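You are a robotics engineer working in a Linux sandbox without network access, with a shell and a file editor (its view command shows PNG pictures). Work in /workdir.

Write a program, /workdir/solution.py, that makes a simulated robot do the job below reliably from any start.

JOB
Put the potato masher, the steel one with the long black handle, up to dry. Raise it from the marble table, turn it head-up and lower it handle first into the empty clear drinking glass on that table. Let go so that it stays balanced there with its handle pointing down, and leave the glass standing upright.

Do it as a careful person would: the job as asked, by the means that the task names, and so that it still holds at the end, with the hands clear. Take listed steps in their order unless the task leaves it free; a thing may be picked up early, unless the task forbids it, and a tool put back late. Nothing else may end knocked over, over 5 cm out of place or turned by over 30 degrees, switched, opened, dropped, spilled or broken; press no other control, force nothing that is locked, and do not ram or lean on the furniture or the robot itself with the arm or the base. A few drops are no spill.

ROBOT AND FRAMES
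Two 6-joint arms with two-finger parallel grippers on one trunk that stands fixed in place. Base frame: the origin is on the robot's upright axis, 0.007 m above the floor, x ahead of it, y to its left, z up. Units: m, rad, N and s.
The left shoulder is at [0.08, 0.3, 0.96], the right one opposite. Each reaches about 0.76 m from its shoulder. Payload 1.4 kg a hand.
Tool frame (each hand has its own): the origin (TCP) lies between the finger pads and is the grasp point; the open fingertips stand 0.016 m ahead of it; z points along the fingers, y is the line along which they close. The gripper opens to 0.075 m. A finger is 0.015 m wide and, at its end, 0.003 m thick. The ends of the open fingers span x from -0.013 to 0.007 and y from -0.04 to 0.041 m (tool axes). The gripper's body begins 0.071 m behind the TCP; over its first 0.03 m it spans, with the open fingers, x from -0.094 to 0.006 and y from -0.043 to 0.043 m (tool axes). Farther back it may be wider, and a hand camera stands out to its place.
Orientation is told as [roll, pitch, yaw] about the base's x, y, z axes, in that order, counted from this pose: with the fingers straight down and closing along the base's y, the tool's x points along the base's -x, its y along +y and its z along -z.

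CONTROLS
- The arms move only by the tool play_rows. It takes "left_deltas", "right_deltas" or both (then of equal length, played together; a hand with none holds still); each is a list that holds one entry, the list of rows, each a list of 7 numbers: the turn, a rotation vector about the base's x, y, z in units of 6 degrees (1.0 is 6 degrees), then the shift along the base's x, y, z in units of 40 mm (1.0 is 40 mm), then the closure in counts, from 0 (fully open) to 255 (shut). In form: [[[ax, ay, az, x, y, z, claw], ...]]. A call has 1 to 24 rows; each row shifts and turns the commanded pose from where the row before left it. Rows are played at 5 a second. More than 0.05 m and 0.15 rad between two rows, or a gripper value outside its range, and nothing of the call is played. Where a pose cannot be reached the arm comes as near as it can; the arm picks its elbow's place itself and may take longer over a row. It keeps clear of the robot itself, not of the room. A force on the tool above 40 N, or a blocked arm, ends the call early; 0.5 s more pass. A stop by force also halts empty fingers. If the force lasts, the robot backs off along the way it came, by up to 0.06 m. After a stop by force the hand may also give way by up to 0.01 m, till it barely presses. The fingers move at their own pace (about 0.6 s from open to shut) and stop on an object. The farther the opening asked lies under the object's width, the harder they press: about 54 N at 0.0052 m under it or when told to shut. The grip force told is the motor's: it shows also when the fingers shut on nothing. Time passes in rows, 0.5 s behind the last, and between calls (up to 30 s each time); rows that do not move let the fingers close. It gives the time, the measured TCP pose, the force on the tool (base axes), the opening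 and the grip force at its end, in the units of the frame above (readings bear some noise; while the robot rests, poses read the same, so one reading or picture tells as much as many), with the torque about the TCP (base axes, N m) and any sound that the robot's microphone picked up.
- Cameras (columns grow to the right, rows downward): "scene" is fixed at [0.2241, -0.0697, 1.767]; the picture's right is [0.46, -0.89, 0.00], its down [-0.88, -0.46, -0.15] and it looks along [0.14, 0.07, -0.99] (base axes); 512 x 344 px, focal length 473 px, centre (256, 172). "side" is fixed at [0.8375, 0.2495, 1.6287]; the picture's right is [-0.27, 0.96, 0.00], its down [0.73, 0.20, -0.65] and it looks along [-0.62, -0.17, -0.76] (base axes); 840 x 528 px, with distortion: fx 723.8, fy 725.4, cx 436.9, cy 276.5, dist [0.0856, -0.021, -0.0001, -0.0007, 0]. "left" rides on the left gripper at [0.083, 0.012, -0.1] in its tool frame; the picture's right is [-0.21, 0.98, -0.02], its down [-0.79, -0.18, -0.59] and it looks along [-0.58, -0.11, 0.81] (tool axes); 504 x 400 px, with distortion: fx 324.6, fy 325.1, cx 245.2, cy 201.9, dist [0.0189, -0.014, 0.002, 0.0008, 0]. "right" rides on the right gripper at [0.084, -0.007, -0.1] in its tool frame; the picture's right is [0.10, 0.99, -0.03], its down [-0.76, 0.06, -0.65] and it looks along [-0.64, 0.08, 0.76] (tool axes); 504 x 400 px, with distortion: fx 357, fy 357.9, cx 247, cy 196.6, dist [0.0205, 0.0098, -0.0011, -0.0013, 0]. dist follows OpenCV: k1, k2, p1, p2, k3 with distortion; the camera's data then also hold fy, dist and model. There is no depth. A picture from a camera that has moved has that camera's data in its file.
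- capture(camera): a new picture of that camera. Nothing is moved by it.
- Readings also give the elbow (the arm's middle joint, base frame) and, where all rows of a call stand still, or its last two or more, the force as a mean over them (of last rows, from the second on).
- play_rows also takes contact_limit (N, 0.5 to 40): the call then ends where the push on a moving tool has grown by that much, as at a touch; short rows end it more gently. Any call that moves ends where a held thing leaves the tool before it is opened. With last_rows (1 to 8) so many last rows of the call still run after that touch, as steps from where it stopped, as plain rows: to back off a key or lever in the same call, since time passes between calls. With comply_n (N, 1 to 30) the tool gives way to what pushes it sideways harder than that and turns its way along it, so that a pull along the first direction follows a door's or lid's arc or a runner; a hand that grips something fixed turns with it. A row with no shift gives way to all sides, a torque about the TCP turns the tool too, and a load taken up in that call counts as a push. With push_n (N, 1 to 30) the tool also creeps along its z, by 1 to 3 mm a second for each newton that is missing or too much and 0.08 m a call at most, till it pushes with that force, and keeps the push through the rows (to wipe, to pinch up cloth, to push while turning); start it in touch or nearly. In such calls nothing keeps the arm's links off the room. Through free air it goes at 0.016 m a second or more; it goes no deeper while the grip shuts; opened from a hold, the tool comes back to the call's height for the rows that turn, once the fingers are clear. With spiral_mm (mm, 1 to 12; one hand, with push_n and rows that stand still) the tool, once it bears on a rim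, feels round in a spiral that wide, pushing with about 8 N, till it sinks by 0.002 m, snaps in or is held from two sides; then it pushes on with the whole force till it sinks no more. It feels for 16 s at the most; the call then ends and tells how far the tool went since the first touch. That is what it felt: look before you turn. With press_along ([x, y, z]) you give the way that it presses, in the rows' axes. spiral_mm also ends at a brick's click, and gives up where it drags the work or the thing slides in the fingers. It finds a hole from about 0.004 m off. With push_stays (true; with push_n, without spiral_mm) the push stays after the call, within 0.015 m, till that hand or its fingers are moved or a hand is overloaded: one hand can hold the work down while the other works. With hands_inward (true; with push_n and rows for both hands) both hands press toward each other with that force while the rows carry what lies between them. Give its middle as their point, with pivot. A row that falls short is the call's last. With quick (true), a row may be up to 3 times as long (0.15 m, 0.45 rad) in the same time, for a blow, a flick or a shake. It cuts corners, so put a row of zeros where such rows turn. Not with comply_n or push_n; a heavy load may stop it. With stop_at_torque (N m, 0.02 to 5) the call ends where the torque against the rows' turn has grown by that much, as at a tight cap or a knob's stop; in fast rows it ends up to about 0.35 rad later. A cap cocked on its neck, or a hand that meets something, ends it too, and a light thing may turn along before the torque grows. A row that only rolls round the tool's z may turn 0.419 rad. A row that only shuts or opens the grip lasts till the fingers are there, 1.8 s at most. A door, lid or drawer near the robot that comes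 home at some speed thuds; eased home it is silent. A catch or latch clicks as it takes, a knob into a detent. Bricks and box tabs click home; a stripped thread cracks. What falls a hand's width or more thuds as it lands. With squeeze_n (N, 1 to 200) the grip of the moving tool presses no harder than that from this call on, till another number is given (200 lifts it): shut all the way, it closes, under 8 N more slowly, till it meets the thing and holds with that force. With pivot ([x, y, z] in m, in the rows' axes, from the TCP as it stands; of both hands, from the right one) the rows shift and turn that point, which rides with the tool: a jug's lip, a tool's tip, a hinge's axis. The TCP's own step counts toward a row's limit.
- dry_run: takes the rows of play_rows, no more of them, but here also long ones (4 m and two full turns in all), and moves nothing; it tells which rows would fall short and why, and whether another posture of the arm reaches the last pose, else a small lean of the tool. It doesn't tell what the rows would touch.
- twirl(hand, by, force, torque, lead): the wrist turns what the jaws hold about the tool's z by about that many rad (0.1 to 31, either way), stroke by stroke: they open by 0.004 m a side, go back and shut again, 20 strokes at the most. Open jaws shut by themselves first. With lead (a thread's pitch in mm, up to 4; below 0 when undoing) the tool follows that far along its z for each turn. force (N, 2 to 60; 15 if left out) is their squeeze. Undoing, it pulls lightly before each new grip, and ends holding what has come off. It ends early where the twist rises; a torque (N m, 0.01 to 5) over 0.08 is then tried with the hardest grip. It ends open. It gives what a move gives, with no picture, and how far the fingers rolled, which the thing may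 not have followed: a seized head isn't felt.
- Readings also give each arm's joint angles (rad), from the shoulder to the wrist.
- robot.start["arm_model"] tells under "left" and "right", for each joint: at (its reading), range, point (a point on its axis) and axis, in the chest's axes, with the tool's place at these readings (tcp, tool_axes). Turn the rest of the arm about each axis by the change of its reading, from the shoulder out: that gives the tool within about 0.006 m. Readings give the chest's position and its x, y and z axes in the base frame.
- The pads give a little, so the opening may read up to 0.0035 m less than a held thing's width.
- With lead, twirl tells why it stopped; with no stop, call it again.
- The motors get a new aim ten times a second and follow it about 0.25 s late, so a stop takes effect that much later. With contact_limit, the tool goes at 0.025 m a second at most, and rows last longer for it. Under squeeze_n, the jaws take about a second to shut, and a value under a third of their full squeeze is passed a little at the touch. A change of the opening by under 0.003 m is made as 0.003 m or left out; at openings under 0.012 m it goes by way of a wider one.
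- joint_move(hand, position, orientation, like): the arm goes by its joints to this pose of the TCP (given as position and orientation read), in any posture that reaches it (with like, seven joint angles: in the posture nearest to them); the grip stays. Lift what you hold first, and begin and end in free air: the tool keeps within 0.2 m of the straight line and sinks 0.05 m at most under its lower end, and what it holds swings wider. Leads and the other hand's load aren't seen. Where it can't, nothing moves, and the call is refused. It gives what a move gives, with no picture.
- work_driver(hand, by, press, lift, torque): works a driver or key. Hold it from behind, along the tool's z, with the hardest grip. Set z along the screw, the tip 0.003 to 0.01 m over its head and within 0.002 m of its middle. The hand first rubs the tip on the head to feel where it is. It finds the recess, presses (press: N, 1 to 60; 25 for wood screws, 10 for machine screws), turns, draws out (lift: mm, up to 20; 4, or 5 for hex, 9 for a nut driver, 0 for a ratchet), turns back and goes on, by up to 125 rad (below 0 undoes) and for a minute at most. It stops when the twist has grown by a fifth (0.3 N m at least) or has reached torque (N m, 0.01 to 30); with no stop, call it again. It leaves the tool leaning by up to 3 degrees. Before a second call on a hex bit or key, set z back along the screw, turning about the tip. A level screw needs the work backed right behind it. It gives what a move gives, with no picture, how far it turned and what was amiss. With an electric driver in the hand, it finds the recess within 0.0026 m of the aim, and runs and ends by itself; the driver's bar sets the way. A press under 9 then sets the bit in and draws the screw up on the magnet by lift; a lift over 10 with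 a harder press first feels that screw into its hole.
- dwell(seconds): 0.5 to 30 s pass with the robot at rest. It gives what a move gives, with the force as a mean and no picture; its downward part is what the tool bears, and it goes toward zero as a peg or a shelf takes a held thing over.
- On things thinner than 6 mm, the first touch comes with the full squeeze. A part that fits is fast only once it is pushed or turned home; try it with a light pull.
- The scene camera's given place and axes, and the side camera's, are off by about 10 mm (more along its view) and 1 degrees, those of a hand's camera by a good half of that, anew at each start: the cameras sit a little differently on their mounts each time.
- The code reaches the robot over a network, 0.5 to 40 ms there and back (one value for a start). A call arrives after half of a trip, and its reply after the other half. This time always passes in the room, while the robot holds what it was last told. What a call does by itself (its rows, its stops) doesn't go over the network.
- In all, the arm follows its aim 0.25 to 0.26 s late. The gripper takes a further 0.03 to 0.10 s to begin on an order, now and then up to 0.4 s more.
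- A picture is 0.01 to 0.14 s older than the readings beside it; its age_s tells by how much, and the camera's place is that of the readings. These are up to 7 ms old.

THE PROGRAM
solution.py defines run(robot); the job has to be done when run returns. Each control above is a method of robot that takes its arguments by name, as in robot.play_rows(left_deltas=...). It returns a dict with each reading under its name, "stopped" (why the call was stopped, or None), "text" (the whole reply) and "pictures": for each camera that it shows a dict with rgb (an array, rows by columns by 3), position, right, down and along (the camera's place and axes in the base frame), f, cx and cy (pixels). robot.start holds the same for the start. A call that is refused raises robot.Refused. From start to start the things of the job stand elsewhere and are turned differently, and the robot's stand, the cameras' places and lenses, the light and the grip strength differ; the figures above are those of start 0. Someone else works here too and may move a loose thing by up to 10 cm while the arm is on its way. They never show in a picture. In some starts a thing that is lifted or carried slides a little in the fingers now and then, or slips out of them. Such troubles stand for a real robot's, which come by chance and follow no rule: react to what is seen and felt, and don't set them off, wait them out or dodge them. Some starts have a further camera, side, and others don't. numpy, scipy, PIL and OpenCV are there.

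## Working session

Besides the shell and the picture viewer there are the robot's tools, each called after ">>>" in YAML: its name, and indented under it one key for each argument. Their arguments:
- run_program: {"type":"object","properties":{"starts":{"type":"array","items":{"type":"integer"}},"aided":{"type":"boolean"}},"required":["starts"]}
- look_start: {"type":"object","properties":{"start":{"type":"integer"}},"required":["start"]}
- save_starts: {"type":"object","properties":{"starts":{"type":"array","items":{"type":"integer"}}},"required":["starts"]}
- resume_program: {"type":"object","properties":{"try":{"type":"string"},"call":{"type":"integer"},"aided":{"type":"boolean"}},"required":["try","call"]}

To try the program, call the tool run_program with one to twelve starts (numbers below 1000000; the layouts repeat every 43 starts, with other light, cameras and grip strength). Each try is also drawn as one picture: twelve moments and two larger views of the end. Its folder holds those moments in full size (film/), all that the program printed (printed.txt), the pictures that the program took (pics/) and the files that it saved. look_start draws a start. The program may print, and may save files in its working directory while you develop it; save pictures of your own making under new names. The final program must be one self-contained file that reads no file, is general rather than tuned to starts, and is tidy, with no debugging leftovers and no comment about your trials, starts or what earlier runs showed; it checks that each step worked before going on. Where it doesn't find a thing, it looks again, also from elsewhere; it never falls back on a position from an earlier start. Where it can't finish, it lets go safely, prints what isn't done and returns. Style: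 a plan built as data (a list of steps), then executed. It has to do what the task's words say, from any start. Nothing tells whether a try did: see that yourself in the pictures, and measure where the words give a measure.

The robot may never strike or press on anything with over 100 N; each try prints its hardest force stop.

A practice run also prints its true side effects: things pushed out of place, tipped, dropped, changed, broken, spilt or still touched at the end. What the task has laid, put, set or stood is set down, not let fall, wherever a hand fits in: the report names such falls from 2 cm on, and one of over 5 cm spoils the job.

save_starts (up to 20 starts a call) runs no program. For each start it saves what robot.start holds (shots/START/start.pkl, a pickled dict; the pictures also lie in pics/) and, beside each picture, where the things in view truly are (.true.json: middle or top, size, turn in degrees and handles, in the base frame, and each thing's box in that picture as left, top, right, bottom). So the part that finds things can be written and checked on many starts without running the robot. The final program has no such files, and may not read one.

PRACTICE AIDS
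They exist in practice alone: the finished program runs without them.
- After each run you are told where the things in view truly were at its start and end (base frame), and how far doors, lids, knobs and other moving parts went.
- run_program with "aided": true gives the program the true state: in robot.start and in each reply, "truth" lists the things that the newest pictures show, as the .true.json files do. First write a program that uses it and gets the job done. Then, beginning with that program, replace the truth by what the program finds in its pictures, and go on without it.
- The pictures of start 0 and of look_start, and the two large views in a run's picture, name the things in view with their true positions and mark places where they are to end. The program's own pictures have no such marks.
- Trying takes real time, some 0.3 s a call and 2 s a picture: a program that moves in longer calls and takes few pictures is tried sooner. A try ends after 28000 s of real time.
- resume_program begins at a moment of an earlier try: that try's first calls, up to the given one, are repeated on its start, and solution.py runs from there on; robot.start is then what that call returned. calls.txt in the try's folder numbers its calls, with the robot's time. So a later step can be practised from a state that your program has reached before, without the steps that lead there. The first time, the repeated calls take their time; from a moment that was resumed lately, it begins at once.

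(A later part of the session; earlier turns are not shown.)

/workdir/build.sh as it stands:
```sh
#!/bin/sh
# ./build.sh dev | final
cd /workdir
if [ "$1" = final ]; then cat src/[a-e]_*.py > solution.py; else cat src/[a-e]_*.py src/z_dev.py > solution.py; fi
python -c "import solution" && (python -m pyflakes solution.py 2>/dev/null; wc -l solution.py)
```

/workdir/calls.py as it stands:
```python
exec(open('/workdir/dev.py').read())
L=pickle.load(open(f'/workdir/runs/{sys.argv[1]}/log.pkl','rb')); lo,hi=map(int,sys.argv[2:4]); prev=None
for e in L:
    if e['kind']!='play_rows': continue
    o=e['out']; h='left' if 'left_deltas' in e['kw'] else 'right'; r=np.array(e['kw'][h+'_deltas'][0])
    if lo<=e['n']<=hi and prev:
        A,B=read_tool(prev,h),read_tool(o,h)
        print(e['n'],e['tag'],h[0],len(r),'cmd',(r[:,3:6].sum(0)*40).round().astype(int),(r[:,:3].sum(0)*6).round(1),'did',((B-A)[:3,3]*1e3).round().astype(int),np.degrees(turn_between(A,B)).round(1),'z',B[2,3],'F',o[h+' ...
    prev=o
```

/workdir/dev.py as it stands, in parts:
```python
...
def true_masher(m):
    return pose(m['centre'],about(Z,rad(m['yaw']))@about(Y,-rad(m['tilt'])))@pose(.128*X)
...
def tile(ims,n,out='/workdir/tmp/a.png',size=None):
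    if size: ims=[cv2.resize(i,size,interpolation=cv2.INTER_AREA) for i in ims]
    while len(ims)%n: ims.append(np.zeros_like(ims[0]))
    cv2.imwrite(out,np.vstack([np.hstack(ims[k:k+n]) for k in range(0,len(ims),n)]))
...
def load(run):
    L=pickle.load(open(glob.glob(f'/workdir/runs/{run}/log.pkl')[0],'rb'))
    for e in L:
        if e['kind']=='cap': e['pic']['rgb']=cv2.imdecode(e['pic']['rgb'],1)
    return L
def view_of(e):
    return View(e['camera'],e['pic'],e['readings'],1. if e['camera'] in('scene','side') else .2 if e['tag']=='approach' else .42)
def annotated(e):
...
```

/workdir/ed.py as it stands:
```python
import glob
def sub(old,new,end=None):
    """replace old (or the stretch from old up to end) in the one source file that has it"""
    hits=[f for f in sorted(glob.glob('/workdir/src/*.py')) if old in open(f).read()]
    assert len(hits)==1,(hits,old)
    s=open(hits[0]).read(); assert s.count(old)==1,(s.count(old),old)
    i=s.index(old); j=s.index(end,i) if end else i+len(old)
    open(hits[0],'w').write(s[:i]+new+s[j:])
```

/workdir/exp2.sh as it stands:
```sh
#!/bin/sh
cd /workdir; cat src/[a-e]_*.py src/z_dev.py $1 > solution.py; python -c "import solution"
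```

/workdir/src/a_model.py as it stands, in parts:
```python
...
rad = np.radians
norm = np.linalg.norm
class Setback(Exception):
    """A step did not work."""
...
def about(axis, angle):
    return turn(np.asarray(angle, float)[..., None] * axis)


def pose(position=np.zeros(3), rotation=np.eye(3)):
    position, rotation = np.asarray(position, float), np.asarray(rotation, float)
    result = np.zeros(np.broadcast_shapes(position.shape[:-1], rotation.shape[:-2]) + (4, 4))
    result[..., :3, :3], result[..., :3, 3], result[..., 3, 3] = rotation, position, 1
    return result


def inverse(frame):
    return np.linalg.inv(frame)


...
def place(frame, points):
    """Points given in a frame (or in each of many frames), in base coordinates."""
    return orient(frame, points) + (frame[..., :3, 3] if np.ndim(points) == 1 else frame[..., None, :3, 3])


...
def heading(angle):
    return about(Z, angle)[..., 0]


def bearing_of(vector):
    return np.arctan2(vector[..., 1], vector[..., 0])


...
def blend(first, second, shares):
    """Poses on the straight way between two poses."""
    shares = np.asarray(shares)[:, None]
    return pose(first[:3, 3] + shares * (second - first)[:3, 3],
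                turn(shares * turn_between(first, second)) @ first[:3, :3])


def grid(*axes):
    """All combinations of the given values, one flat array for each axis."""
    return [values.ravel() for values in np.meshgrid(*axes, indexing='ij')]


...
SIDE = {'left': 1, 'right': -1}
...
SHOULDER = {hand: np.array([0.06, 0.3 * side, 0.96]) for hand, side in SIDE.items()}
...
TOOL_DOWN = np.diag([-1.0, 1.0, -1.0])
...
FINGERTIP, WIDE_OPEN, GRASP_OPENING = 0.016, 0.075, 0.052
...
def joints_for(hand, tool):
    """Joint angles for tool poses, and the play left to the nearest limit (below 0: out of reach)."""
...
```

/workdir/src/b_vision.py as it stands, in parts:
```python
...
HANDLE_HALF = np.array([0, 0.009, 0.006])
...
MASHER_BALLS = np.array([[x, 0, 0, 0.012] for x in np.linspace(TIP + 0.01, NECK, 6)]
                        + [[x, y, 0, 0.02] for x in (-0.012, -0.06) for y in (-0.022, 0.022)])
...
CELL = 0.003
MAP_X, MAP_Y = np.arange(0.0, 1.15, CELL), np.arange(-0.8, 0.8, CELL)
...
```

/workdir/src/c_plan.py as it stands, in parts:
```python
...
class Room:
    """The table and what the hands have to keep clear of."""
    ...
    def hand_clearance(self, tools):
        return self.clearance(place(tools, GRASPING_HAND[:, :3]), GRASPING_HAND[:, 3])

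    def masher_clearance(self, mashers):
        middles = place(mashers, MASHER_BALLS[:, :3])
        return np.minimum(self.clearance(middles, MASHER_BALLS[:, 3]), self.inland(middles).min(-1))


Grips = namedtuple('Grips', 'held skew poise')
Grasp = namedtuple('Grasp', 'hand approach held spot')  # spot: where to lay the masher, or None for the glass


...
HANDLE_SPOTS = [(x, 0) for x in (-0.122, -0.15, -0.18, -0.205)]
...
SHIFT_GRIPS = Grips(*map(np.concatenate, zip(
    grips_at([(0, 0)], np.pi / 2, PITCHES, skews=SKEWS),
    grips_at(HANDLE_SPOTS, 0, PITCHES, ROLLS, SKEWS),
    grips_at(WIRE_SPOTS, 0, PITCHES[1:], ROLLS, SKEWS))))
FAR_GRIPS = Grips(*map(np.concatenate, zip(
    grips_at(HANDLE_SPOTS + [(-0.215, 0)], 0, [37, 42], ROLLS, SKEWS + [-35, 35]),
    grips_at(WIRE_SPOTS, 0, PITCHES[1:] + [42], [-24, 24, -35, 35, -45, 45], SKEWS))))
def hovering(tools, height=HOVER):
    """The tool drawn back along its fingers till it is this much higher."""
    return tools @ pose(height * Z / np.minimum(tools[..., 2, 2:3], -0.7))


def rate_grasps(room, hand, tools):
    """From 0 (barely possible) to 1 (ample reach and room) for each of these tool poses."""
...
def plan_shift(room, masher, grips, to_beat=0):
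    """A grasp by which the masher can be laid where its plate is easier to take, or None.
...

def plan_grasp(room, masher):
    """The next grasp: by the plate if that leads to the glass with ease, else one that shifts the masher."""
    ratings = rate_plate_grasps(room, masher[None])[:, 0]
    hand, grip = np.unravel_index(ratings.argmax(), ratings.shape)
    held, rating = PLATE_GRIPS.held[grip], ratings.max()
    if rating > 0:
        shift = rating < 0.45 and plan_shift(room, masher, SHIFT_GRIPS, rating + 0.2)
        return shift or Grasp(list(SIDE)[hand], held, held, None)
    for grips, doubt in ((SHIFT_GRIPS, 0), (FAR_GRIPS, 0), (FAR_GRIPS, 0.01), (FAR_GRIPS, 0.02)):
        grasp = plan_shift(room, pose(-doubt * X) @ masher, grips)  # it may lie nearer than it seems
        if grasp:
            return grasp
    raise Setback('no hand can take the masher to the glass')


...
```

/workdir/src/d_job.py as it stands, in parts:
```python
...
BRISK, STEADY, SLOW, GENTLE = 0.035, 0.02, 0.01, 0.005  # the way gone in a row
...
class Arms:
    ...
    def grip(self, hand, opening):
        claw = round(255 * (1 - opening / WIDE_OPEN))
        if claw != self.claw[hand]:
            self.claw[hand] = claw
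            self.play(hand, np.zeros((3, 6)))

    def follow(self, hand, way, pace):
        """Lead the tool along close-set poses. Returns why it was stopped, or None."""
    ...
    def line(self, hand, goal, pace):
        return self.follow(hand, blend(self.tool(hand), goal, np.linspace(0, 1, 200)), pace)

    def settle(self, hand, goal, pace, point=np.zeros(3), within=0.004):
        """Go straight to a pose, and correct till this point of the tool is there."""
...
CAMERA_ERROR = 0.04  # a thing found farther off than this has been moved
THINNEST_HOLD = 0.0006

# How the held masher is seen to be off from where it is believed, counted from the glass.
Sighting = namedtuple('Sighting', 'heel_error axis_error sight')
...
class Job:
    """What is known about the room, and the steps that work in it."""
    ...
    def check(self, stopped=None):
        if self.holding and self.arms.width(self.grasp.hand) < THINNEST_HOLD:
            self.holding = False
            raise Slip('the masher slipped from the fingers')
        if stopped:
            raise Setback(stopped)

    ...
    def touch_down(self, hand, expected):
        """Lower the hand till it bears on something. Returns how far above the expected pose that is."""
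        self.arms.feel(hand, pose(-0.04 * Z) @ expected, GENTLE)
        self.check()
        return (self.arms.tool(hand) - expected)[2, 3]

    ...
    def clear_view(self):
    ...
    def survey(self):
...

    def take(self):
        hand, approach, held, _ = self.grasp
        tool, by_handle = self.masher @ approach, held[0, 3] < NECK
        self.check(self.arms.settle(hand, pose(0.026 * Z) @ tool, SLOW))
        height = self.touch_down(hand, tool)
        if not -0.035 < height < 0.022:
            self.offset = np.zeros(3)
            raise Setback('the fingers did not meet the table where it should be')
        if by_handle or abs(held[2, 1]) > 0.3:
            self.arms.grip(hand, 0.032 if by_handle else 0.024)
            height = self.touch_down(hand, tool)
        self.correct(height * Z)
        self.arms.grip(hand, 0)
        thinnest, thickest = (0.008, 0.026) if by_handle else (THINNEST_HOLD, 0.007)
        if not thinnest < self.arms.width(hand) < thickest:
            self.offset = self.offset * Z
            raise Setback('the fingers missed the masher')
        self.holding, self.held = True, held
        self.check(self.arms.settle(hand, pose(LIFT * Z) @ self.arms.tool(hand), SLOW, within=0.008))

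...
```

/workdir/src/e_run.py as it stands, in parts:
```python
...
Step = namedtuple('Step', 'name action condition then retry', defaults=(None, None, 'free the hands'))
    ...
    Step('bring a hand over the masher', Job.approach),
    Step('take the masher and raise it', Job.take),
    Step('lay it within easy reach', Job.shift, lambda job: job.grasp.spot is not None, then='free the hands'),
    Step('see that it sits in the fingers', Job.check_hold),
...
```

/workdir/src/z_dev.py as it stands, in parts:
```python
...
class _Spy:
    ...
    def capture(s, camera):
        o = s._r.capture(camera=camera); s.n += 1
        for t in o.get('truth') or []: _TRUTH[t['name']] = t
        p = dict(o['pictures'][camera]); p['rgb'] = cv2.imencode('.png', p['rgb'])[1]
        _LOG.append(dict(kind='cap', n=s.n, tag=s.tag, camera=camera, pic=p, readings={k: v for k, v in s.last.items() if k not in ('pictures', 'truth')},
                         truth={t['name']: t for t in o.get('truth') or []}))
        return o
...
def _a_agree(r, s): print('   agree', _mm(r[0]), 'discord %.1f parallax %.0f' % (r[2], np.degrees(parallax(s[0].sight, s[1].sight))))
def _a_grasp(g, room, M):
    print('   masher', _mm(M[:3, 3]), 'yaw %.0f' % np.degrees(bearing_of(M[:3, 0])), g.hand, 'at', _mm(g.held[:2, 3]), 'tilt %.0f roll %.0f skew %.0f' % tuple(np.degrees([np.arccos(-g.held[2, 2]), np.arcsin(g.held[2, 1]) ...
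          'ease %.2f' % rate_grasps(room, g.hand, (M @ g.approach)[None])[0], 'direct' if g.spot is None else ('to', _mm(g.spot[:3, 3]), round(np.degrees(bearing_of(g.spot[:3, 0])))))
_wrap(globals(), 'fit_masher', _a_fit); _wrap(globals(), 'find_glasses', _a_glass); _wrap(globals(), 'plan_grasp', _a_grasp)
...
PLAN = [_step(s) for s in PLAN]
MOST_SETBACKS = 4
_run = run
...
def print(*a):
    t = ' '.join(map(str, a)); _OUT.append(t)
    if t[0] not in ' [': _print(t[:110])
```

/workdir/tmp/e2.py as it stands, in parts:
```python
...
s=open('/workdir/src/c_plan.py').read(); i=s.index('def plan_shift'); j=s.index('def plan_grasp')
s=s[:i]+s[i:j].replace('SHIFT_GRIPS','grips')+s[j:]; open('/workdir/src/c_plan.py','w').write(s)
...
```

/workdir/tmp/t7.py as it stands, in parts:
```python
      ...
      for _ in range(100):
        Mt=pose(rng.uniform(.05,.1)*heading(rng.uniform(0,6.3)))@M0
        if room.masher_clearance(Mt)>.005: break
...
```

```bash
cd /workdir && cat > tmp/r112.py <<'E'
exec(open('/workdir/dev.py').read())
L=load('040_start112'); e=[e for e in L if e['kind']=='cap' and e['camera']=='scene'][1]
class J(Job):
    def __init__(s):
        u=np.ones((len(MAP_X),len(MAP_Y)),bool); s.room=Room(.76,u,u); s.offset=np.array([.007,-.004,.005]); s.at_glass=False; s.room.glass=np.array([.574,.03,.765])
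    def look(s,c,d):
        v=view_of(e); v.frame[:3,3]+=s.offset; return v
j=J(); j.survey(); room,M=j.room,j.masher
print(M[:3,3],np.degrees(bearing_of(M[:3,0])),true_masher(e['truth']['potato masher'])[:3,3],'clear',room.masher_clearance(M))
for name,grips in (('shift',SHIFT_GRIPS),('far',FAR_GRIPS)):
  for doubt in (0,.01,.02):
    m=pose(-doubt*X)@M
    print(name,doubt,[ (h,rate_grasps(room,h,m@grips.skew@grips.held).max().round(2)) for h in SIDE], plan_shift(room,m,grips) is not None)
im=annotated(e); mp=np.dstack([(room.on_table>0)*120,(room.from_things<0)*255,(room.on_table>0)*60]).astype(np.uint8)
for p in place(M,MASHER_BALLS[:,:3]): cv2.circle(mp,(int((p[1]+.8)/CELL),int(p[0]/CELL)),2,(0,0,255),-1)
tile([im,mp[::-1,::-1].copy()],2,size=(512,360))
E
python tmp/r112.py
```

```text
[0.962 0.132 0.786] 3.4517456739754 [0.949 0.136 0.78 ] clear 0.1055813804268837
shift 0 [('left', np.float64(-2.55)), ('right', np.float64(-6.29))] False
shift 0.01 [('left', np.float64(-2.17)), ('right', np.float64(-5.95))] False
shift 0.02 [('left', np.float64(-1.78)), ('right', np.float64(-5.61))] False
far 0 [('left', np.float64(-1.47)), ('right', np.float64(-5.3))] False
far 0.01 [('left', np.float64(-1.09)), ('right', np.float64(-4.96))] False
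far 0.02 [('left', np.float64(-0.7)), ('right', np.float64(-4.63))] False
```

View /workdir/tmp/a.png

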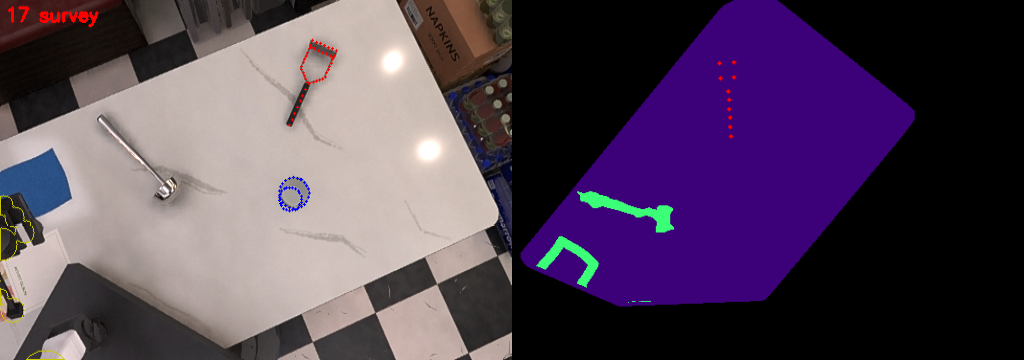

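```bash
cd /workdir && cat > tmp/mv.py <<'E'
import pickle,glob,numpy as np
out=[]
for f in sorted(glob.glob('runs/0[2-4]*_start*/log.pkl')):
    L=pickle.load(open(f,'rb')); first=None
    for e in L:
        if e.get('tag') in('take','shift'): break
        if e['kind']=='cap' and 'potato masher' in e.get('truth',{}):
            m=e['truth']['potato masher']
            if first is None: first=m
            d=np.array(m['centre'][:2])-first['centre'][:2]
            if np.linalg.norm(d)>.01: out.append((f.split('start')[1].split('/')[0],int(np.linalg.norm(d)*1e3),int(np.degrees(np.arctan2(d[1],d[0]))))); break
print(sorted(set(out),key=lambda o:o[2]))
E
python tmp/mv.py; sed -i 's/rng.uniform(.05,.1)/rng.uniform(.07,.1)/' tmp/t7.py; (timeout 560 python tmp/t7.py 11 5 > tmp/o1.txt &  timeout 560 python tmp/t7.py 12 5 > tmp/o2.txt; wait); grep -h -E "FAIL|\{" tmp/o1.txt tmp/o2.txt | cut -c1-150
```

```text
[('12', 79, -166), ('110', 99, -155), ('13', 51, -144), ('18', 57, -139), ('43', 63, -133), ('45', 81, -129), ('54', 92, -122), ('70', 98, -81), ('8', 97, -80), ('48', 64, -68), ('21', 70, -68), ('74', 84, -55), ('112', 100, -46), ('6', 73, -36), ('26', 80, 10), ('50', 56, 12), ('100', 84, 16), ('15', 79, 29), ('71', 58, 54), ('19', 57, 72), ('114', 62, 76), ('88', 78, 80), ('11', 59, 81), ('45', 63, 101), ('51', 91, 117), ('108', 79, 121), ('5', 85, 123), ('53', 71, 142), ('4', 50, 156), ('24', 97, 176)]
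{0: 70, 1: 87, 2: 8}
{0: 68, 1: 86, 2: 11}
```

```bash
cd /workdir && cp -r src src_v2 && python - <<'E'
import sys; sys.path.insert(0,'/workdir')
from ed import sub
sub("""Grasp = namedtuple('Grasp', 'hand approach held spot')  # spot: where to lay the masher, or None for the glass
""", """# Spot is where the masher is to lie, or None if it goes to the glass. Held is None if it is only dragged.
Grasp = namedtuple('Grasp', 'hand approach held spot')
""")
sub('''def plan_grasp(room, masher):
''', '''def plan_drag(room, masher):
    """A way to draw the masher nearer with the shut fingers on its handle, or None.

    Rolled on its side, the hand can lean farther out than for any grip.
    """
    along, tilt, roll, length = grid([x for x, _ in HANDLE_SPOTS], rad([42, 50]), rad([-90, 90]), [0.05, 0.09])
    points, options = place(masher, along[:, None] * X + HANDLE_HALF * Z), []
    for hand in SIDE:
        outward = bearing_of(points - SHOULDER[hand])
        tools = pose(points, about(Z, outward) @ about(Y, -tilt) @ TOOL_DOWN @ about(Z, roll)) @ pose(-FINGERTIP * Z)
        pulls = pose(-length[:, None] * heading(outward))
        play = joints_for(hand, tools)[1]
        gap = np.min([room.hand_clearance(tools), room.masher_clearance(pulls @ masher)], 0)
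        usable = (play > -0.15) & (gap > 0.02) & (rate_grasps(room, hand, pulls @ tools) > 0)
        merit = np.minimum(play, 0.2) + length - along
        options += [(merit[k], Grasp(hand, inverse(masher) @ tools[k], None, pulls[k] @ masher))
                    for k in np.flatnonzero(usable)]
    return max(options, key=lambda option: option[0])[1] if options else None


def plan_grasp(room, masher):
''')
sub('''    raise Setback('no hand can take the masher to the glass')
''', '''    grasp = plan_drag(room, masher)
    if grasp:
        return grasp
    raise Setback('no hand can take the masher to the glass')
''')
sub('''    def take(self):
''', '''    def drag(self):
        hand, approach, _, spot = self.grasp
        tool = self.masher @ approach
        self.arms.grip(hand, 0)
        self.check(self.arms.settle(hand, pose(0.026 * Z) @ tool, SLOW))
        self.touch_down(hand, tool)
        start = pose(-PRESS * Z) @ self.arms.tool(hand)
        way = [blend(self.arms.tool(hand), start, np.linspace(0, 1, 50)),
               blend(start, spot @ inverse(self.masher) @ start, np.linspace(0, 1, 150))]
        self.check(self.arms.follow(hand, np.concatenate(way), SLOW))
        self.check(self.arms.line(hand, pose(0.06 * Z) @ self.arms.tool(hand), SLOW))

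    def take(self):
''')
sub('''THINNEST_HOLD = 0.0006
''', '''THINNEST_HOLD = 0.0006
PRESS = 0.012  # how far the fingers aim under the handle's top to drag it
''')
sub('''    Step('take the masher and raise it', Job.take),
''', '''    Step('drag it nearer', Job.drag, lambda job: job.grasp.held is None, then='free the hands'),
    Step('take the masher and raise it', Job.take),
''')
s=open('src/z_dev.py').read()
s=s.replace("def _a_grasp(g, room, M):\n","def _a_grasp(g, room, M):\n    if g.held is None: g = g._replace(held=g.approach); print('   DRAG')\n")
open('src/z_dev.py','w').write(s)
E
./build.sh dev; cat >> tmp/r112.py <<'E'
g=plan_drag(room,M); print(g.hand,g.approach,joints_for(g.hand,M@g.approach),g.spot[:3,3])
E
python tmp/r112.py | tail -5
```

```text
1535 solution.py
far 0.02 [('left', np.float64(-0.7)), ('right', np.float64(-4.63))] False
left [[ 0.298  0.665  0.684 -0.191]
 [ 0.954 -0.192 -0.229  0.004]
 [-0.021  0.721 -0.692  0.017]
 [ 0.     0.     0.     1.   ]] (array([-0.316,  1.599,  0.244,  0.427,  0.056,  1.524]), np.float64(-0.14027848440788193)) [0.914 0.144 0.786]
```

>>> run_program:
  starts: [112]
  aided: true

```text
start 112: the program ran to its end; ended at 294 s after 239 calls; force stops 0; side effects: none; picture: runs/041_start112/film.png
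truly, at the start (base frame, m): potato masher middle [0.752, 0.202, 0.771], turned -1.0 degrees; juice glass middle [0.563, 0.031, 0.811], turned 105.0 degrees; ladle middle [0.458, 0.443, 0.802], turned -106.0 degrees; paper napkin middle [0.088, 0.525, 0.759], its own corners [[0.071, 0.637, 0.759], [-0.024, 0.507, 0.759], [0.106, 0.413, 0.759], [0.2, 0.543, 0.759]], 100% lying open; wiping cloth middle [0.249, 0.662, 0.759], its own corners [[0.214, 0.783, 0.762], [0.126, 0.665, 0.759], [0.283, 0.547, 0.76], [0.371, 0.665, 0.759]], 100% lying open
truly, at the end (base frame, m): potato masher middle [0.592, 0.035, 0.887], turned 17.0 degrees; juice glass middle [0.562, 0.031, 0.811], turned 105.0 degrees; paper napkin middle [0.088, 0.525, 0.759], its own corners [[0.071, 0.637, 0.759], [-0.024, 0.507, 0.759], [0.106, 0.413, 0.759], [0.2, 0.543, 0.759]], 100% lying open; wiping cloth middle [0.249, 0.662, 0.759], its own corners [[0.214, 0.783, 0.762], [0.126, 0.665, 0.759], [0.283, 0.547, 0.76], [0.371, 0.665, 0.759]], 100% lying open; ladle middle [0.458, 0.443, 0.802], turned -106.0 degrees; banknote middle [0.011, 0.652, 0.759], its own corners [[-0.072, 0.665, 0.759], [0.051, 0.579, 0.759], [0.094, 0.639, 0.759], [-0.029, 0.725, 0.759]], 100% lying open; banknote middle [-0.046, 0.582, 0.759], its own corners [[-0.127, 0.6, 0.759], [-0.011, 0.506, 0.759], [0.036, 0.564, 0.759], [-0.081, 0.658, 0.759]], 100% lying open
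Could not bring a hand over the masher: the masher is not where it was.
Done: the masher stands handle down in the glass.
```

```bash
cd /workdir && sed -n 18,50p runs/041_start112/trace.txt | cut -c1-170; python calls.py 041_start112 24 46 | grep drag | cut -c1-170
```

```text
   glass [([579, 29, 765], 0.88), ([583, 28, 768], 0.77)]
[17 t=27] approach
   masher [814 202 784] yaw -1 left at [-150    0] tilt 37 roll 0 skew 0 ease 1.00 ('to', array([652, 317, 784]), 45)
   fit 0.76 [0.76 0.78] moved [0 5 3]
   head 0.78
   fit 0.74 [0.81 0.71] moved [ 9  3 -2]
   head 0.84
[24 t=39] take
   touch 2
   touch 1
   width 0.0175 55.3
[47 t=60] shift
   touch 0
[65 t=80] free_hands
[65 t=80] clear_view
[67 t=84] survey
   lying 0.88
   glass [([588, 35, 766], 0.88), ([592, 35, 769], 0.78)]
[68 t=84] approach
   masher [672 290 785] yaw 40 left at [-122    0] tilt 20 roll 0 skew 0 ease 1.00 ('to', array([477, 212, 785]), 45)
   fit 0.68 [0.55 0.85] moved [-19   5  -4]
   head 0.87
   fit 0.70 [0.68 0.74] moved [ 5  7 -4]
   head 0.91
[75 t=96] take
   touch 1
   touch 0
   width 0.0175 55.1
[99 t=117] shift
   touch -1
[117 t=136] free_hands
[117 t=136] clear_view
[119 t=141] survey
```

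View /workdir/runs/041_start112/film.png

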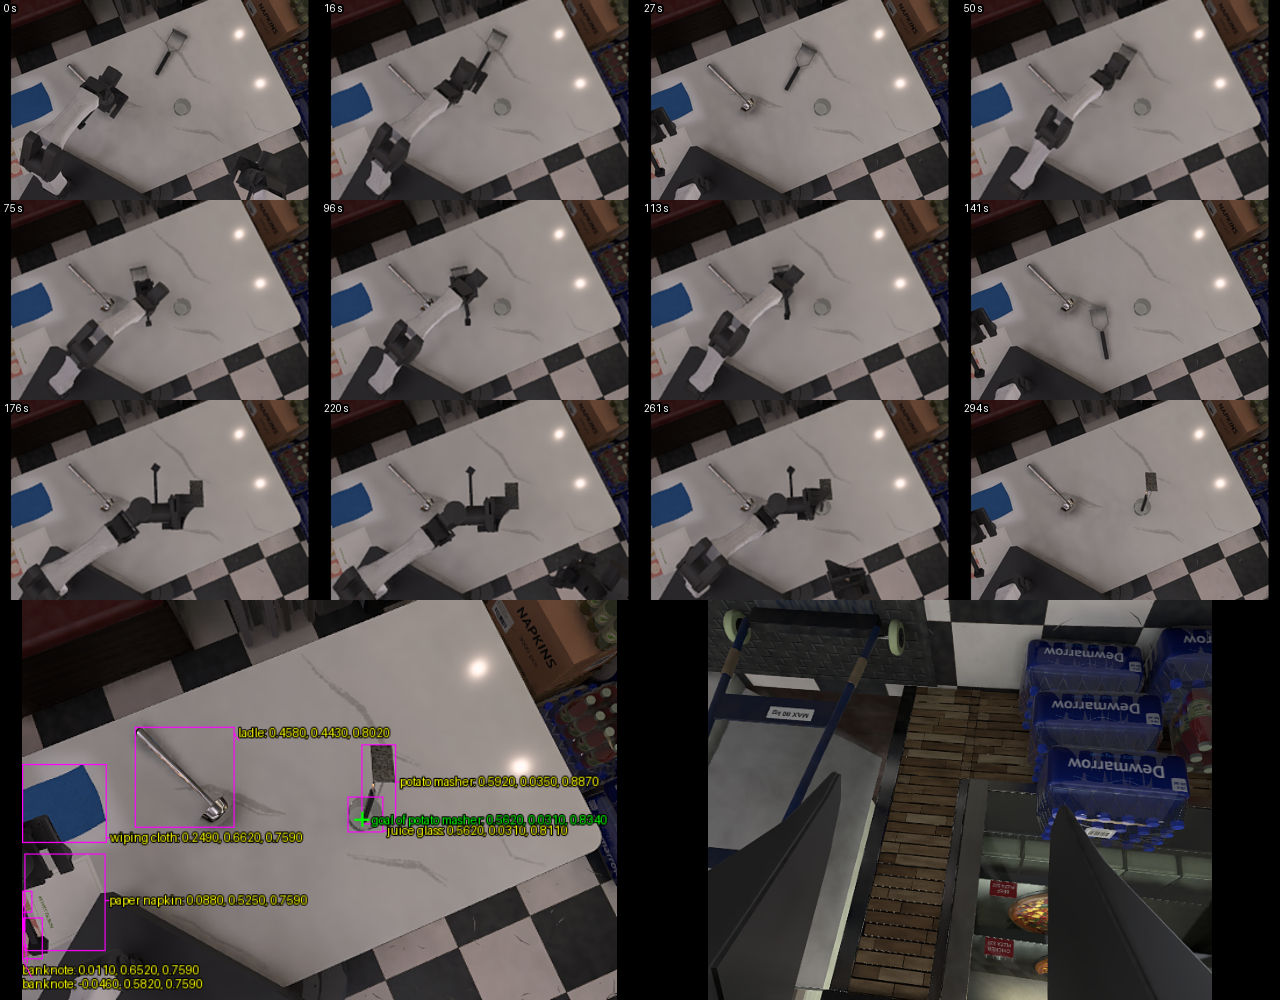

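```bash
cd /workdir && cat >> tmp/r112.py <<'E'
along, tilt, roll, length = grid([-.18,-.205], rad([42, 50]), rad([-90, 90]), [0.05, 0.09])
points=place(M, along[:, None] * X + HANDLE_HALF * Z); hand='left'
outward = bearing_of(points - SHOULDER[hand])
tools = pose(points, about(Z, outward) @ about(Y, -tilt) @ TOOL_DOWN @ about(Z, roll)) @ pose(-FINGERTIP * Z)
pulls = pose(-length[:, None] * heading(outward))
print(np.column_stack([along,np.degrees(tilt),np.degrees(roll),length,joints_for(hand, tools)[1],room.hand_clearance(tools),room.hand_clearance(pulls@tools), room.masher_clearance(pulls @ M),rate_grasps(room, hand, pulls @ tools)]))
E
python tmp/r112.py | tail -16
```

```text
[[ -0.18   42.    -90.      0.05   -0.387   0.048   0.01    0.089  -0.011]
 [ -0.18   42.    -90.      0.09   -0.387   0.048  -0.005   0.075  -0.372]
 [ -0.18   42.     90.      0.05   -0.387   0.05    0.014   0.089   0.051]
 [ -0.18   42.     90.      0.09   -0.387   0.05    0.      0.075  -0.239]
 [ -0.18   50.    -90.      0.05   -0.14    0.037   0.001   0.089  -0.219]
 [ -0.18   50.    -90.      0.09   -0.14    0.037  -0.006   0.075  -0.389]
 [ -0.18   50.     90.      0.05   -0.14    0.037   0.011   0.089   0.016]
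 [ -0.18   50.     90.      0.09   -0.14    0.037   0.      0.075  -0.241]
 [ -0.205  42.    -90.      0.05   -0.149   0.024  -0.008   0.09   -0.453]
 [ -0.205  42.    -90.      0.09   -0.149   0.024  -0.006   0.075  -0.396]
 [ -0.205  42.     90.      0.05   -0.149   0.027  -0.003   0.09   -0.313]
 [ -0.205  42.     90.      0.09   -0.149   0.027  -0.002   0.075  -0.293]
 [ -0.205  50.    -90.      0.05    0.096   0.013  -0.012   0.09   -0.558]
 [ -0.205  50.    -90.      0.09    0.096   0.013   0.      0.075  -0.247]
 [ -0.205  50.     90.      0.05    0.096   0.022  -0.004   0.09   -0.355]
 [ -0.205  50.     90.      0.09    0.096   0.022  -0.004   0.075  -0.362]]
```

```bash
cd /workdir && python - <<'E'
import sys; sys.path.insert(0,'/workdir')
from ed import sub
sub("""    along, tilt, roll, length = grid([x for x, _ in HANDLE_SPOTS], rad([42, 50]), rad([-90, 90]), [0.05, 0.09])
""", """    along, veer, tilt, roll, length = grid([x for x, _ in HANDLE_SPOTS], rad(np.arange(-30, 31, 10)),
                                           rad([42, 50]), rad([-90, 90]), [0.05, 0.09])
""")
sub("outward = bearing_of(points - SHOULDER[hand])\n", "outward = bearing_of(points - SHOULDER[hand]) + veer\n")
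sub("""        gap = np.min([room.hand_clearance(tools), room.masher_clearance(pulls @ masher)], 0)
        usable = (play > -0.15) & (gap > 0.02) & (rate_grasps(room, hand, pulls @ tools) > 0)
        merit = np.minimum(play, 0.2) + length - along
""", """        gap = room.hand_clearance(np.array([hovering(tools), tools, pulls @ tools])).min(0)
        gap = np.minimum(gap, room.masher_clearance(pulls @ masher))
        merit = np.minimum(play, 0.2) + 4 * np.minimum(gap, 0.04) + length - along
""")
sub("np.flatnonzero(usable)]", "np.flatnonzero((play > -0.15) & (gap > 0.015))]")
E
python tmp/r112.py | sed -n 8,12p
cat > exp/resume.py <<'E'
_plain = _run
def _run(robot):
    robot.start = dict(robot.start); robot.start['pictures'] = {h: robot._r.capture(camera=h)['pictures'][h] for h in SIDE}
    _plain(robot)
E
./exp2.sh exp/resume.py; sed -n 12,19p runs/040_start112/calls.txt
```

```text
left [[ 0.614  0.559  0.558 -0.214]
 [ 0.788 -0.395 -0.471  0.008]
 [-0.043  0.729 -0.683  0.017]
 [ 0.     0.     0.     1.   ]] (array([-0.242,  1.356,  0.746,  0.201, -0.273,  1.808]), np.float64(0.16384709009272913)) [0.888 0.183 0.786]
[[ -0.18   42.    -90.      0.05   -0.387   0.048   0.01    0.089  -0.011]
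12 20.4 s dwell
13 20.4 s capture
14 21.7 s play_rows
15 25.6 s play_rows
16 27.0 s play_rows
17 27.0 s capture
18 30.0 s capture
19 32.8 s capture
```

>>> resume_program:
  try: "040_start112"
  call: 16
  aided: true

```text
start 112: the program ran to its end; ended at 248 s after 140 calls; force stops 0; side effects: none; picture: runs/042_start112/film.png
truly, at the start (base frame, m): potato masher middle [0.752, 0.202, 0.771], turned -1.0 degrees; juice glass middle [0.563, 0.031, 0.811], turned 105.0 degrees; ladle middle [0.458, 0.443, 0.802], turned -106.0 degrees; paper napkin middle [0.088, 0.525, 0.759], its own corners [[0.071, 0.637, 0.759], [-0.024, 0.507, 0.759], [0.106, 0.413, 0.759], [0.2, 0.543, 0.759]], 100% lying open; wiping cloth middle [0.249, 0.662, 0.759], its own corners [[0.214, 0.783, 0.762], [0.126, 0.665, 0.759], [0.283, 0.547, 0.76], [0.371, 0.665, 0.759]], 100% lying open
truly, at the end (base frame, m): potato masher middle [0.806, 0.136, 0.771], turned -1.0 degrees; juice glass middle [0.563, 0.031, 0.811], turned 105.0 degrees; paper napkin middle [0.088, 0.525, 0.759], its own corners [[0.071, 0.637, 0.759], [-0.024, 0.507, 0.759], [0.106, 0.413, 0.759], [0.2, 0.543, 0.759]], 100% lying open; wiping cloth middle [0.249, 0.662, 0.759], its own corners [[0.214, 0.783, 0.762], [0.126, 0.665, 0.759], [0.283, 0.547, 0.76], [0.371, 0.665, 0.759]], 100% lying open; ladle middle [0.458, 0.443, 0.802], turned -106.0 degrees; banknote middle [0.011, 0.652, 0.759], its own corners [[-0.072, 0.665, 0.759], [0.051, 0.579, 0.759], [0.094, 0.639, 0.759], [-0.029, 0.725, 0.759]], 100% lying open; banknote middle [-0.046, 0.582, 0.759], its own corners [[-0.127, 0.6, 0.759], [-0.011, 0.506, 0.759], [0.036, 0.564, 0.759], [-0.081, 0.658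, 0.759]], 100% lying open
Could not bring a hand over the masher: this grasp is out of reach.
Could not bring a hand over the masher: this grasp is out of reach.
Could not bring a hand over the masher: this grasp is out of reach.
Could not bring a hand over the masher: this grasp is out of reach.
Not done: bring a hand over the masher; take the masher and raise it; see that it sits in the fingers; turn it
```

```bash
cd /workdir && grep -v -E "glass \[|head|lying|free_hands|clear_view" runs/042_start112/trace.txt | head -46 | cut -c1-140; python calls.py 042_start112 10 34 | grep drag | cut -c1-150; python - <<'E'
exec(open('/workdir/dev.py').read())
print([(e['n'],e['truth']['potato masher']['centre'][:2],e['truth']['potato masher']['yaw']) for e in load('042_start112') if e['kind']=='cap' and e['camera']=='scene'])
E
```

```text
[0 t=27] survey
[4 t=34] approach
   DRAG
   masher [956 136 781] yaw 3 left at [-214    7] tilt 47 roll 47 skew 0 ease 0.46 ('to', array([882, 186, 781]), 3)
   fit 0.46 [0.75 0.2 ] moved [ -9 -13  -6]
   fit 0.46 [0.74 0.2 ] moved [ 0 -5 -5]
[11 t=45] drag
   width 0.0 40.8
   touch 6
[30 t=71] survey
[31 t=71] approach
   masher [938 125 778] yaw 1 left at [-215    0] tilt 43 roll -12 skew 0 ease -0.47 ('to', array([617, 352, 778]), 45)
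   fit 0.74 [0.89 0.65] moved [-1  9 22]
Could not bring a hand over the masher: this grasp is out of reach.
[35 t=84] survey
[36 t=84] approach
   DRAG
   masher [974 131 784] yaw 1 left at [-214    7] tilt 47 roll 47 skew 0 ease -0.03 ('to', array([899, 181, 784]), 1)
   fit 0.51 [0.86 0.2 ] moved [-30 -15 -11]
   fit 0.45 [0.71 0.2 ] moved [-2  4  0]
[44 t=99] drag
   width 0.0 28.3
   touch 4
[67 t=128] survey
[68 t=128] approach
   masher [937 127 781] yaw 1 left at [-215    0] tilt 43 roll -12 skew 0 ease -0.41 ('to', array([617, 352, 781]), 45)
   fit 0.76 [0.92 0.66] moved [-2  8 19]
Could not bring a hand over the masher: this grasp is out of reach.
[72 t=141] survey
[73 t=141] approach
   DRAG
   masher [968 131 786] yaw 1 left at [-214    7] tilt 47 roll 47 skew 0 ease 0.22 ('to', array([893, 181, 786]), 1)
   fit 0.50 [0.85 0.2 ] moved [-26 -12 -10]
   fit 0.47 [0.76 0.2 ] moved [ 0 -5 -7]
[81 t=155] drag
   width 0.0 41.1
   touch 4
[100 t=181] survey
[101 t=181] approach
   masher [931 127 781] yaw -1 left at [-215    0] tilt 43 roll -12 skew 0 ease -0.15 ('to', array([631, 368, 781]), 60)
   fit 0.73 [0.89 0.63] moved [-13  11  24]
Could not bring a hand over the masher: this grasp is out of reach.
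[105 t=194] survey
[106 t=194] approach
   DRAG
   masher [960 132 787] yaw -1 left at [-215    7] tilt 47 roll 47 skew 0 ease 0.46 ('to', array([885, 182, 787]), -1)
12 drag l 3 cmd [0 0 0] [0. 0. 0.] did [0 0 1] [ 0.2 -0.1  0.4] z 0.8304 F [-5.2, 1.1, 1.0] w 0.0 
13 drag l 6 cmd [ 42 -32 -24] [-0.2  0.4  1.5] did [ 45 -34 -20] [-0.8 -0.5  1.2] z 0.8102 F [-10.7, 3.2, 1.7] w 0.0 
14 drag l 1 cmd [-3  1 -4] [0.5 0.8 0.3] did [-1  1 -2] [0.5 0.4 0.3] z 0.8086 F [-2.8, 1.0, 1.2] w 0.0 
15 drag l 1 cmd [ 0  0 -5] [ 0.  0. -0.] did [-1  0 -5] [0.  0.5 0.1] z 0.8033 F [-2.4, 1.2, 1.2] w 0.0 
16 drag l 1 cmd [ 0  0 -5] [-0.  -0.1 -0. ] did [-2  0 -9] [ 0.2  0.8 -0.1] z 0.7945 F [-10.4, 3.6, 4.0] w 0.0 
17 drag l 1 cmd [ 1  0 -5] [-0.1 -0.4 -0. ] did [ 2  0 -3] [-0.  -0.5  0. ] z 0.7913 F [0.7, 0.3, 0.4] w 0.0 
18 drag l 1 cmd [ 0  0 -5] [-0.1 -0.2 -0. ] did [ 3 -2 -1] [-0.3 -1.2 -0. ] z 0.7904 F [8.4, -2.9, -0.2] w 0.0 
19 drag l 1 cmd [-1  0 -5] [ 0.   0.3 -0. ] did [-1  0 -4] [0. 0. 0.] z 0.7861 F [-13.5, 5.1, 4.0] w 0.0 
20 drag l 1 cmd [-1  0 -5] [ 0.   0.3 -0. ] did [2 0 0] [-0.1 -0.5 -0. ] z 0.7862 F [-7.4, 1.4, 4.2] w 0.0 
21 drag l 1 cmd [-1  0 -5] [ 0.1  0.5 -0. ] did [1 0 0] [-0.1 -0.2 -0. ] z 0.7863 F [-0.4, 0.8, 3.0] w 0.0 
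22 drag l 1 cmd [-2  1 -5] [ 0.1  0.6 -0. ] did [1 0 0] [-0.1 -0.3 -0. ] z 0.7859 F [-3.1, 1.3, 3.1] w 0.0 
23 drag l 1 cmd [ 0  0 10] [0. 0. 0.] did [0 1 0] [ 0.  -0.   0.1] z 0.7863 F [-3.7, 1.6, 2.3] w 0.0 
24 drag l 10 cmd [-68  55 -12] [ 0.  -0.  -1.9] did [-67  49 -13] [ 0.3 -0.3 -2.5] z 0.7731 F [8.9, -3.2, -3.5] w 0.0 
25 drag l 7 cmd [ 0  0 60] [0. 0. 0.] did [-14   5  31] [0.9 4.6 0.3] z 0.8045 F [4.7, -1.1, -4.8] w 0.0 
[(1, [0.821, 0.129], 3.0), (31, [0.816, 0.131], 2.0), (36, [0.816, 0.131], 2.0), (68, [0.815, 0.132], 1.0), (73, [0.815, 0.132], 1.0), (101, [0.809, 0.135], 0.0), (106, [0.809, 0.135], 0.0), (134, [0.806, 0.136], -1.0)]
```

```bash
cd /workdir && cat > exp/drag.py <<'E'
def _run(robot):
    G = globals(); job = Job(robot)
    def pg(room, m):
        p = place(m, -0.16 * X + HANDLE_HALF * Z); o = bearing_of(m[:3, 0])
        t = pose(p, about(Z, o) @ about(Y, -rad(48)) @ TOOL_DOWN @ about(Z, rad(90))) @ pose(-FINGERTIP * Z)
        return Grasp('left', inverse(m) @ t, None, pose(-0.04 * heading(o)) @ m)
    G['plan_grasp'] = pg
    todo = [0.012, 0.03, 'push']; n = 0
    while n < 6:
        n += 1
        try:
            robot.tag = 'survey'; job.clear_view(); job.survey(); m = _TRUTH['potato masher']; print('at', m['centre'], m['yaw'], 'next', todo[:1])
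            if not todo: return
            robot.tag = 'approach'; job.approach(); robot.tag = 'drag'; k = todo.pop(0)
            if k != 'push':
                G['PRESS'] = k; job.drag()
            else:
                hand, approach, _, spot = job.grasp; tool = job.masher @ approach
                job.arms.grip(hand, 0); job.arms.settle(hand, pose(0.026 * Z) @ tool, SLOW); job.touch_down(hand, tool)
                d = (spot - job.masher)[:3, 3] / 0.04 / 10
                job.arms.readings = robot.play_rows(left_deltas=[[[0, 0, 0, 0, 0, 0, 255]] * 8 + [[0, 0, 0, *map(float, d), 255]] * 10], push_n=8, press_along=[0, 0, -1])
                job.arms.line(hand, pose(0.06 * Z) @ job.arms.tool(hand), SLOW)
        except Setback as e: print('setback', e)
E
./exp2.sh exp/drag.py
```

```text
(no output)
```

>>> run_program:
  starts: [69]
  aided: true

```text
start 69: the program ran to its end; ended at 83 s after 34 calls; force stops 0; side effects: none; picture: runs/043_start69/film.png
truly, at the start (base frame, m): potato masher middle [0.752, 0.202, 0.771], turned -1.0 degrees; juice glass middle [0.563, 0.031, 0.811], turned 105.0 degrees; ladle middle [0.458, 0.443, 0.802], turned -106.0 degrees; paper napkin middle [0.088, 0.525, 0.759], its own corners [[0.071, 0.637, 0.759], [-0.024, 0.507, 0.759], [0.106, 0.413, 0.759], [0.2, 0.543, 0.759]], 100% lying open; wiping cloth middle [0.249, 0.662, 0.759], its own corners [[0.214, 0.783, 0.762], [0.126, 0.665, 0.759], [0.283, 0.547, 0.76], [0.371, 0.665, 0.759]], 100% lying open
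truly, at the end (base frame, m): potato masher middle [0.743, 0.122, 0.771], turned 1.0 degrees; juice glass middle [0.563, 0.031, 0.811], turned 105.0 degrees; ladle middle [0.458, 0.443, 0.802], turned -106.0 degrees
truly, parts that move: banknote checker lamp switch turns from 0 (shut) to 90 (open) degrees: 0 at the start, 0 to 0 on the way, 0 at the end
at [0.752, 0.202, 0.771] -1.0 next [0.012]
setback the masher is not where it was
at [0.743, 0.122, 0.771] 1.0 next [0.012]
setback this grasp is out of reach
at [0.743, 0.122, 0.771] 1.0 next [0.012]
setback this grasp is out of reach
at [0.743, 0.122, 0.771] 1.0 next [0.012]
setback this grasp is out of reach
at [0.743, 0.122, 0.771] 1.0 next [0.012]
setback this grasp is out of reach
at [0.743, 0.122, 0.771] 1.0 next [0.012]
setback this grasp is out of reach
```

>>> resume_program:
  try: "041_start112"
  call: 16
  aided: true

```text
start 112: the program crashed; ended at 27 s after 0 calls; force stops 0; side effects: none; picture: runs/044_start112/film.png
truly, at the start (base frame, m): potato masher middle [0.752, 0.202, 0.771], turned -1.0 degrees; juice glass middle [0.563, 0.031, 0.811], turned 105.0 degrees; ladle middle [0.458, 0.443, 0.802], turned -106.0 degrees; paper napkin middle [0.088, 0.525, 0.759], its own corners [[0.071, 0.637, 0.759], [-0.024, 0.507, 0.759], [0.106, 0.413, 0.759], [0.2, 0.543, 0.759]], 100% lying open; wiping cloth middle [0.249, 0.662, 0.759], its own corners [[0.214, 0.783, 0.762], [0.126, 0.665, 0.759], [0.283, 0.547, 0.76], [0.371, 0.665, 0.759]], 100% lying open
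truly, at the end (base frame, m): potato masher middle [0.664, 0.212, 0.771], turned -1.0 degrees; juice glass middle [0.563, 0.031, 0.811], turned 105.0 degrees; paper napkin middle [0.088, 0.525, 0.759], its own corners [[0.071, 0.637, 0.759], [-0.024, 0.507, 0.759], [0.106, 0.413, 0.759], [0.2, 0.543, 0.759]], 100% lying open; wiping cloth middle [0.249, 0.662, 0.759], its own corners [[0.214, 0.783, 0.762], [0.126, 0.665, 0.759], [0.283, 0.547, 0.76], [0.371, 0.665, 0.759]], 100% lying open; ladle middle [0.458, 0.443, 0.802], turned -106.0 degrees; banknote middle [0.011, 0.652, 0.759], its own corners [[-0.072, 0.665, 0.759], [0.051, 0.579, 0.759], [0.094, 0.639, 0.759], [-0.029, 0.725, 0.759]], 100% lying open; banknote middle [-0.046, 0.582, 0.759], its own corners [[-0.127, 0.6, 0.759], [-0.011, 0.506, 0.759], [0.036, 0.564, 0.759], [-0.081, 0.658, 0.759]], 100% lying open
Traceback (most recent call last):
  File "solution.py", line 1530, in run
    try: _run(_Spy(robot))
         ~~~~^^^^^^^^^^^^^
  File "solution.py", line 1538, in _run
    G = globals(); job = Job(robot)
                         ~~~^^^^^^^
  File "solution.py", line 986, in __init__
    self.lenses = {hand: (View(hand, robot.start['pictures'][hand], robot.start, 1), self.arms.tool(hand))
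                                     ~~~~~~~~~~~~~~~~~~~~~~~^^^^^^
KeyError: 'left'
```

```bash
cd /workdir && sed -i 's/^        except Setback as e: print(.setback., e)/        except Setback as e: print("setback", e); n += 1/; s/-0.16 \* X/-0.13 * X/' exp/drag.py && cat exp/drag.py exp/resume.py > exp/drag2.py && ./exp2.sh exp/drag2.py
```

```text
(no output)
```

>>> resume_program:
  try: "041_start112"
  call: 16
  aided: true

```text
start 112: the program ran to its end; ended at 146 s after 85 calls; force stops 0; side effects: none; picture: runs/045_start112/film.png
truly, at the start (base frame, m): potato masher middle [0.752, 0.202, 0.771], turned -1.0 degrees; juice glass middle [0.563, 0.031, 0.811], turned 105.0 degrees; ladle middle [0.458, 0.443, 0.802], turned -106.0 degrees; paper napkin middle [0.088, 0.525, 0.759], its own corners [[0.071, 0.637, 0.759], [-0.024, 0.507, 0.759], [0.106, 0.413, 0.759], [0.2, 0.543, 0.759]], 100% lying open; wiping cloth middle [0.249, 0.662, 0.759], its own corners [[0.214, 0.783, 0.762], [0.126, 0.665, 0.759], [0.283, 0.547, 0.76], [0.371, 0.665, 0.759]], 100% lying open
truly, at the end (base frame, m): potato masher middle [0.643, 0.216, 0.771], turned -2.0 degrees; juice glass middle [0.563, 0.031, 0.811], turned 105.0 degrees; paper napkin middle [0.088, 0.525, 0.759], its own corners [[0.071, 0.637, 0.759], [-0.024, 0.507, 0.759], [0.106, 0.413, 0.759], [0.2, 0.543, 0.759]], 100% lying open; wiping cloth middle [0.249, 0.662, 0.759], its own corners [[0.214, 0.783, 0.762], [0.126, 0.665, 0.759], [0.283, 0.547, 0.76], [0.371, 0.665, 0.759]], 100% lying open; ladle middle [0.458, 0.443, 0.802], turned -106.0 degrees; banknote middle [0.011, 0.652, 0.759], its own corners [[-0.072, 0.665, 0.759], [0.051, 0.579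, 0.759], [0.094, 0.639, 0.759], [-0.029, 0.725, 0.759]], 100% lying open; banknote middle [-0.046, 0.582, 0.759], its own corners [[-0.127, 0.6, 0.759], [-0.011, 0.506, 0.759], [0.036, 0.564, 0.759], [-0.081, 0.658, 0.759]], 100% lying open; banknote checker lamp switch middle [0.172, 0.85, 0.92], turned to 0.0 degrees (shut 0.0, open 90.0)
truly, parts that move: banknote checker lamp switch turns from 0 (shut) to 90 (open) degrees: 0 at the start, 0 to 0 on the way, 0 at the end
at [0.664, 0.212, 0.771] -1.0 next [0.012]
at [0.661, 0.213, 0.771] -1.0 next [0.03]
setback the arm fell short
at [0.658, 0.214, 0.771] -1.0 next ['push']
at [0.643, 0.216, 0.771] -2.0 next []
```

```bash
cd /workdir && mv src src_drag && cp -r src_v2 src && python - <<'E'
import sys; sys.path.insert(0,'/workdir')
from ed import sub
sub("HANDLE_SPOTS + [(-0.215, 0)]", "HANDLE_SPOTS + [(-0.215, 0), (-0.243, 0)]")
sub("(0.008, 0.026) if by_handle", "(0.001, 0.026) if by_handle")
E
sed -i '/plan_drag/,$d' tmp/r112.py; python tmp/r112.py | tail -3; sed -i 's/^MOST_SETBACKS = 4/MOST_SETBACKS = 3/' src/z_dev.py; ./exp2.sh exp/resume.py
```

```text
far 0 [('left', np.float64(-0.41)), ('right', np.float64(-4.33))] False
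far 0.01 [('left', np.float64(-0.03)), ('right', np.float64(-4.0))] False
far 0.02 [('left', np.float64(0.35)), ('right', np.float64(-3.68))] True
```

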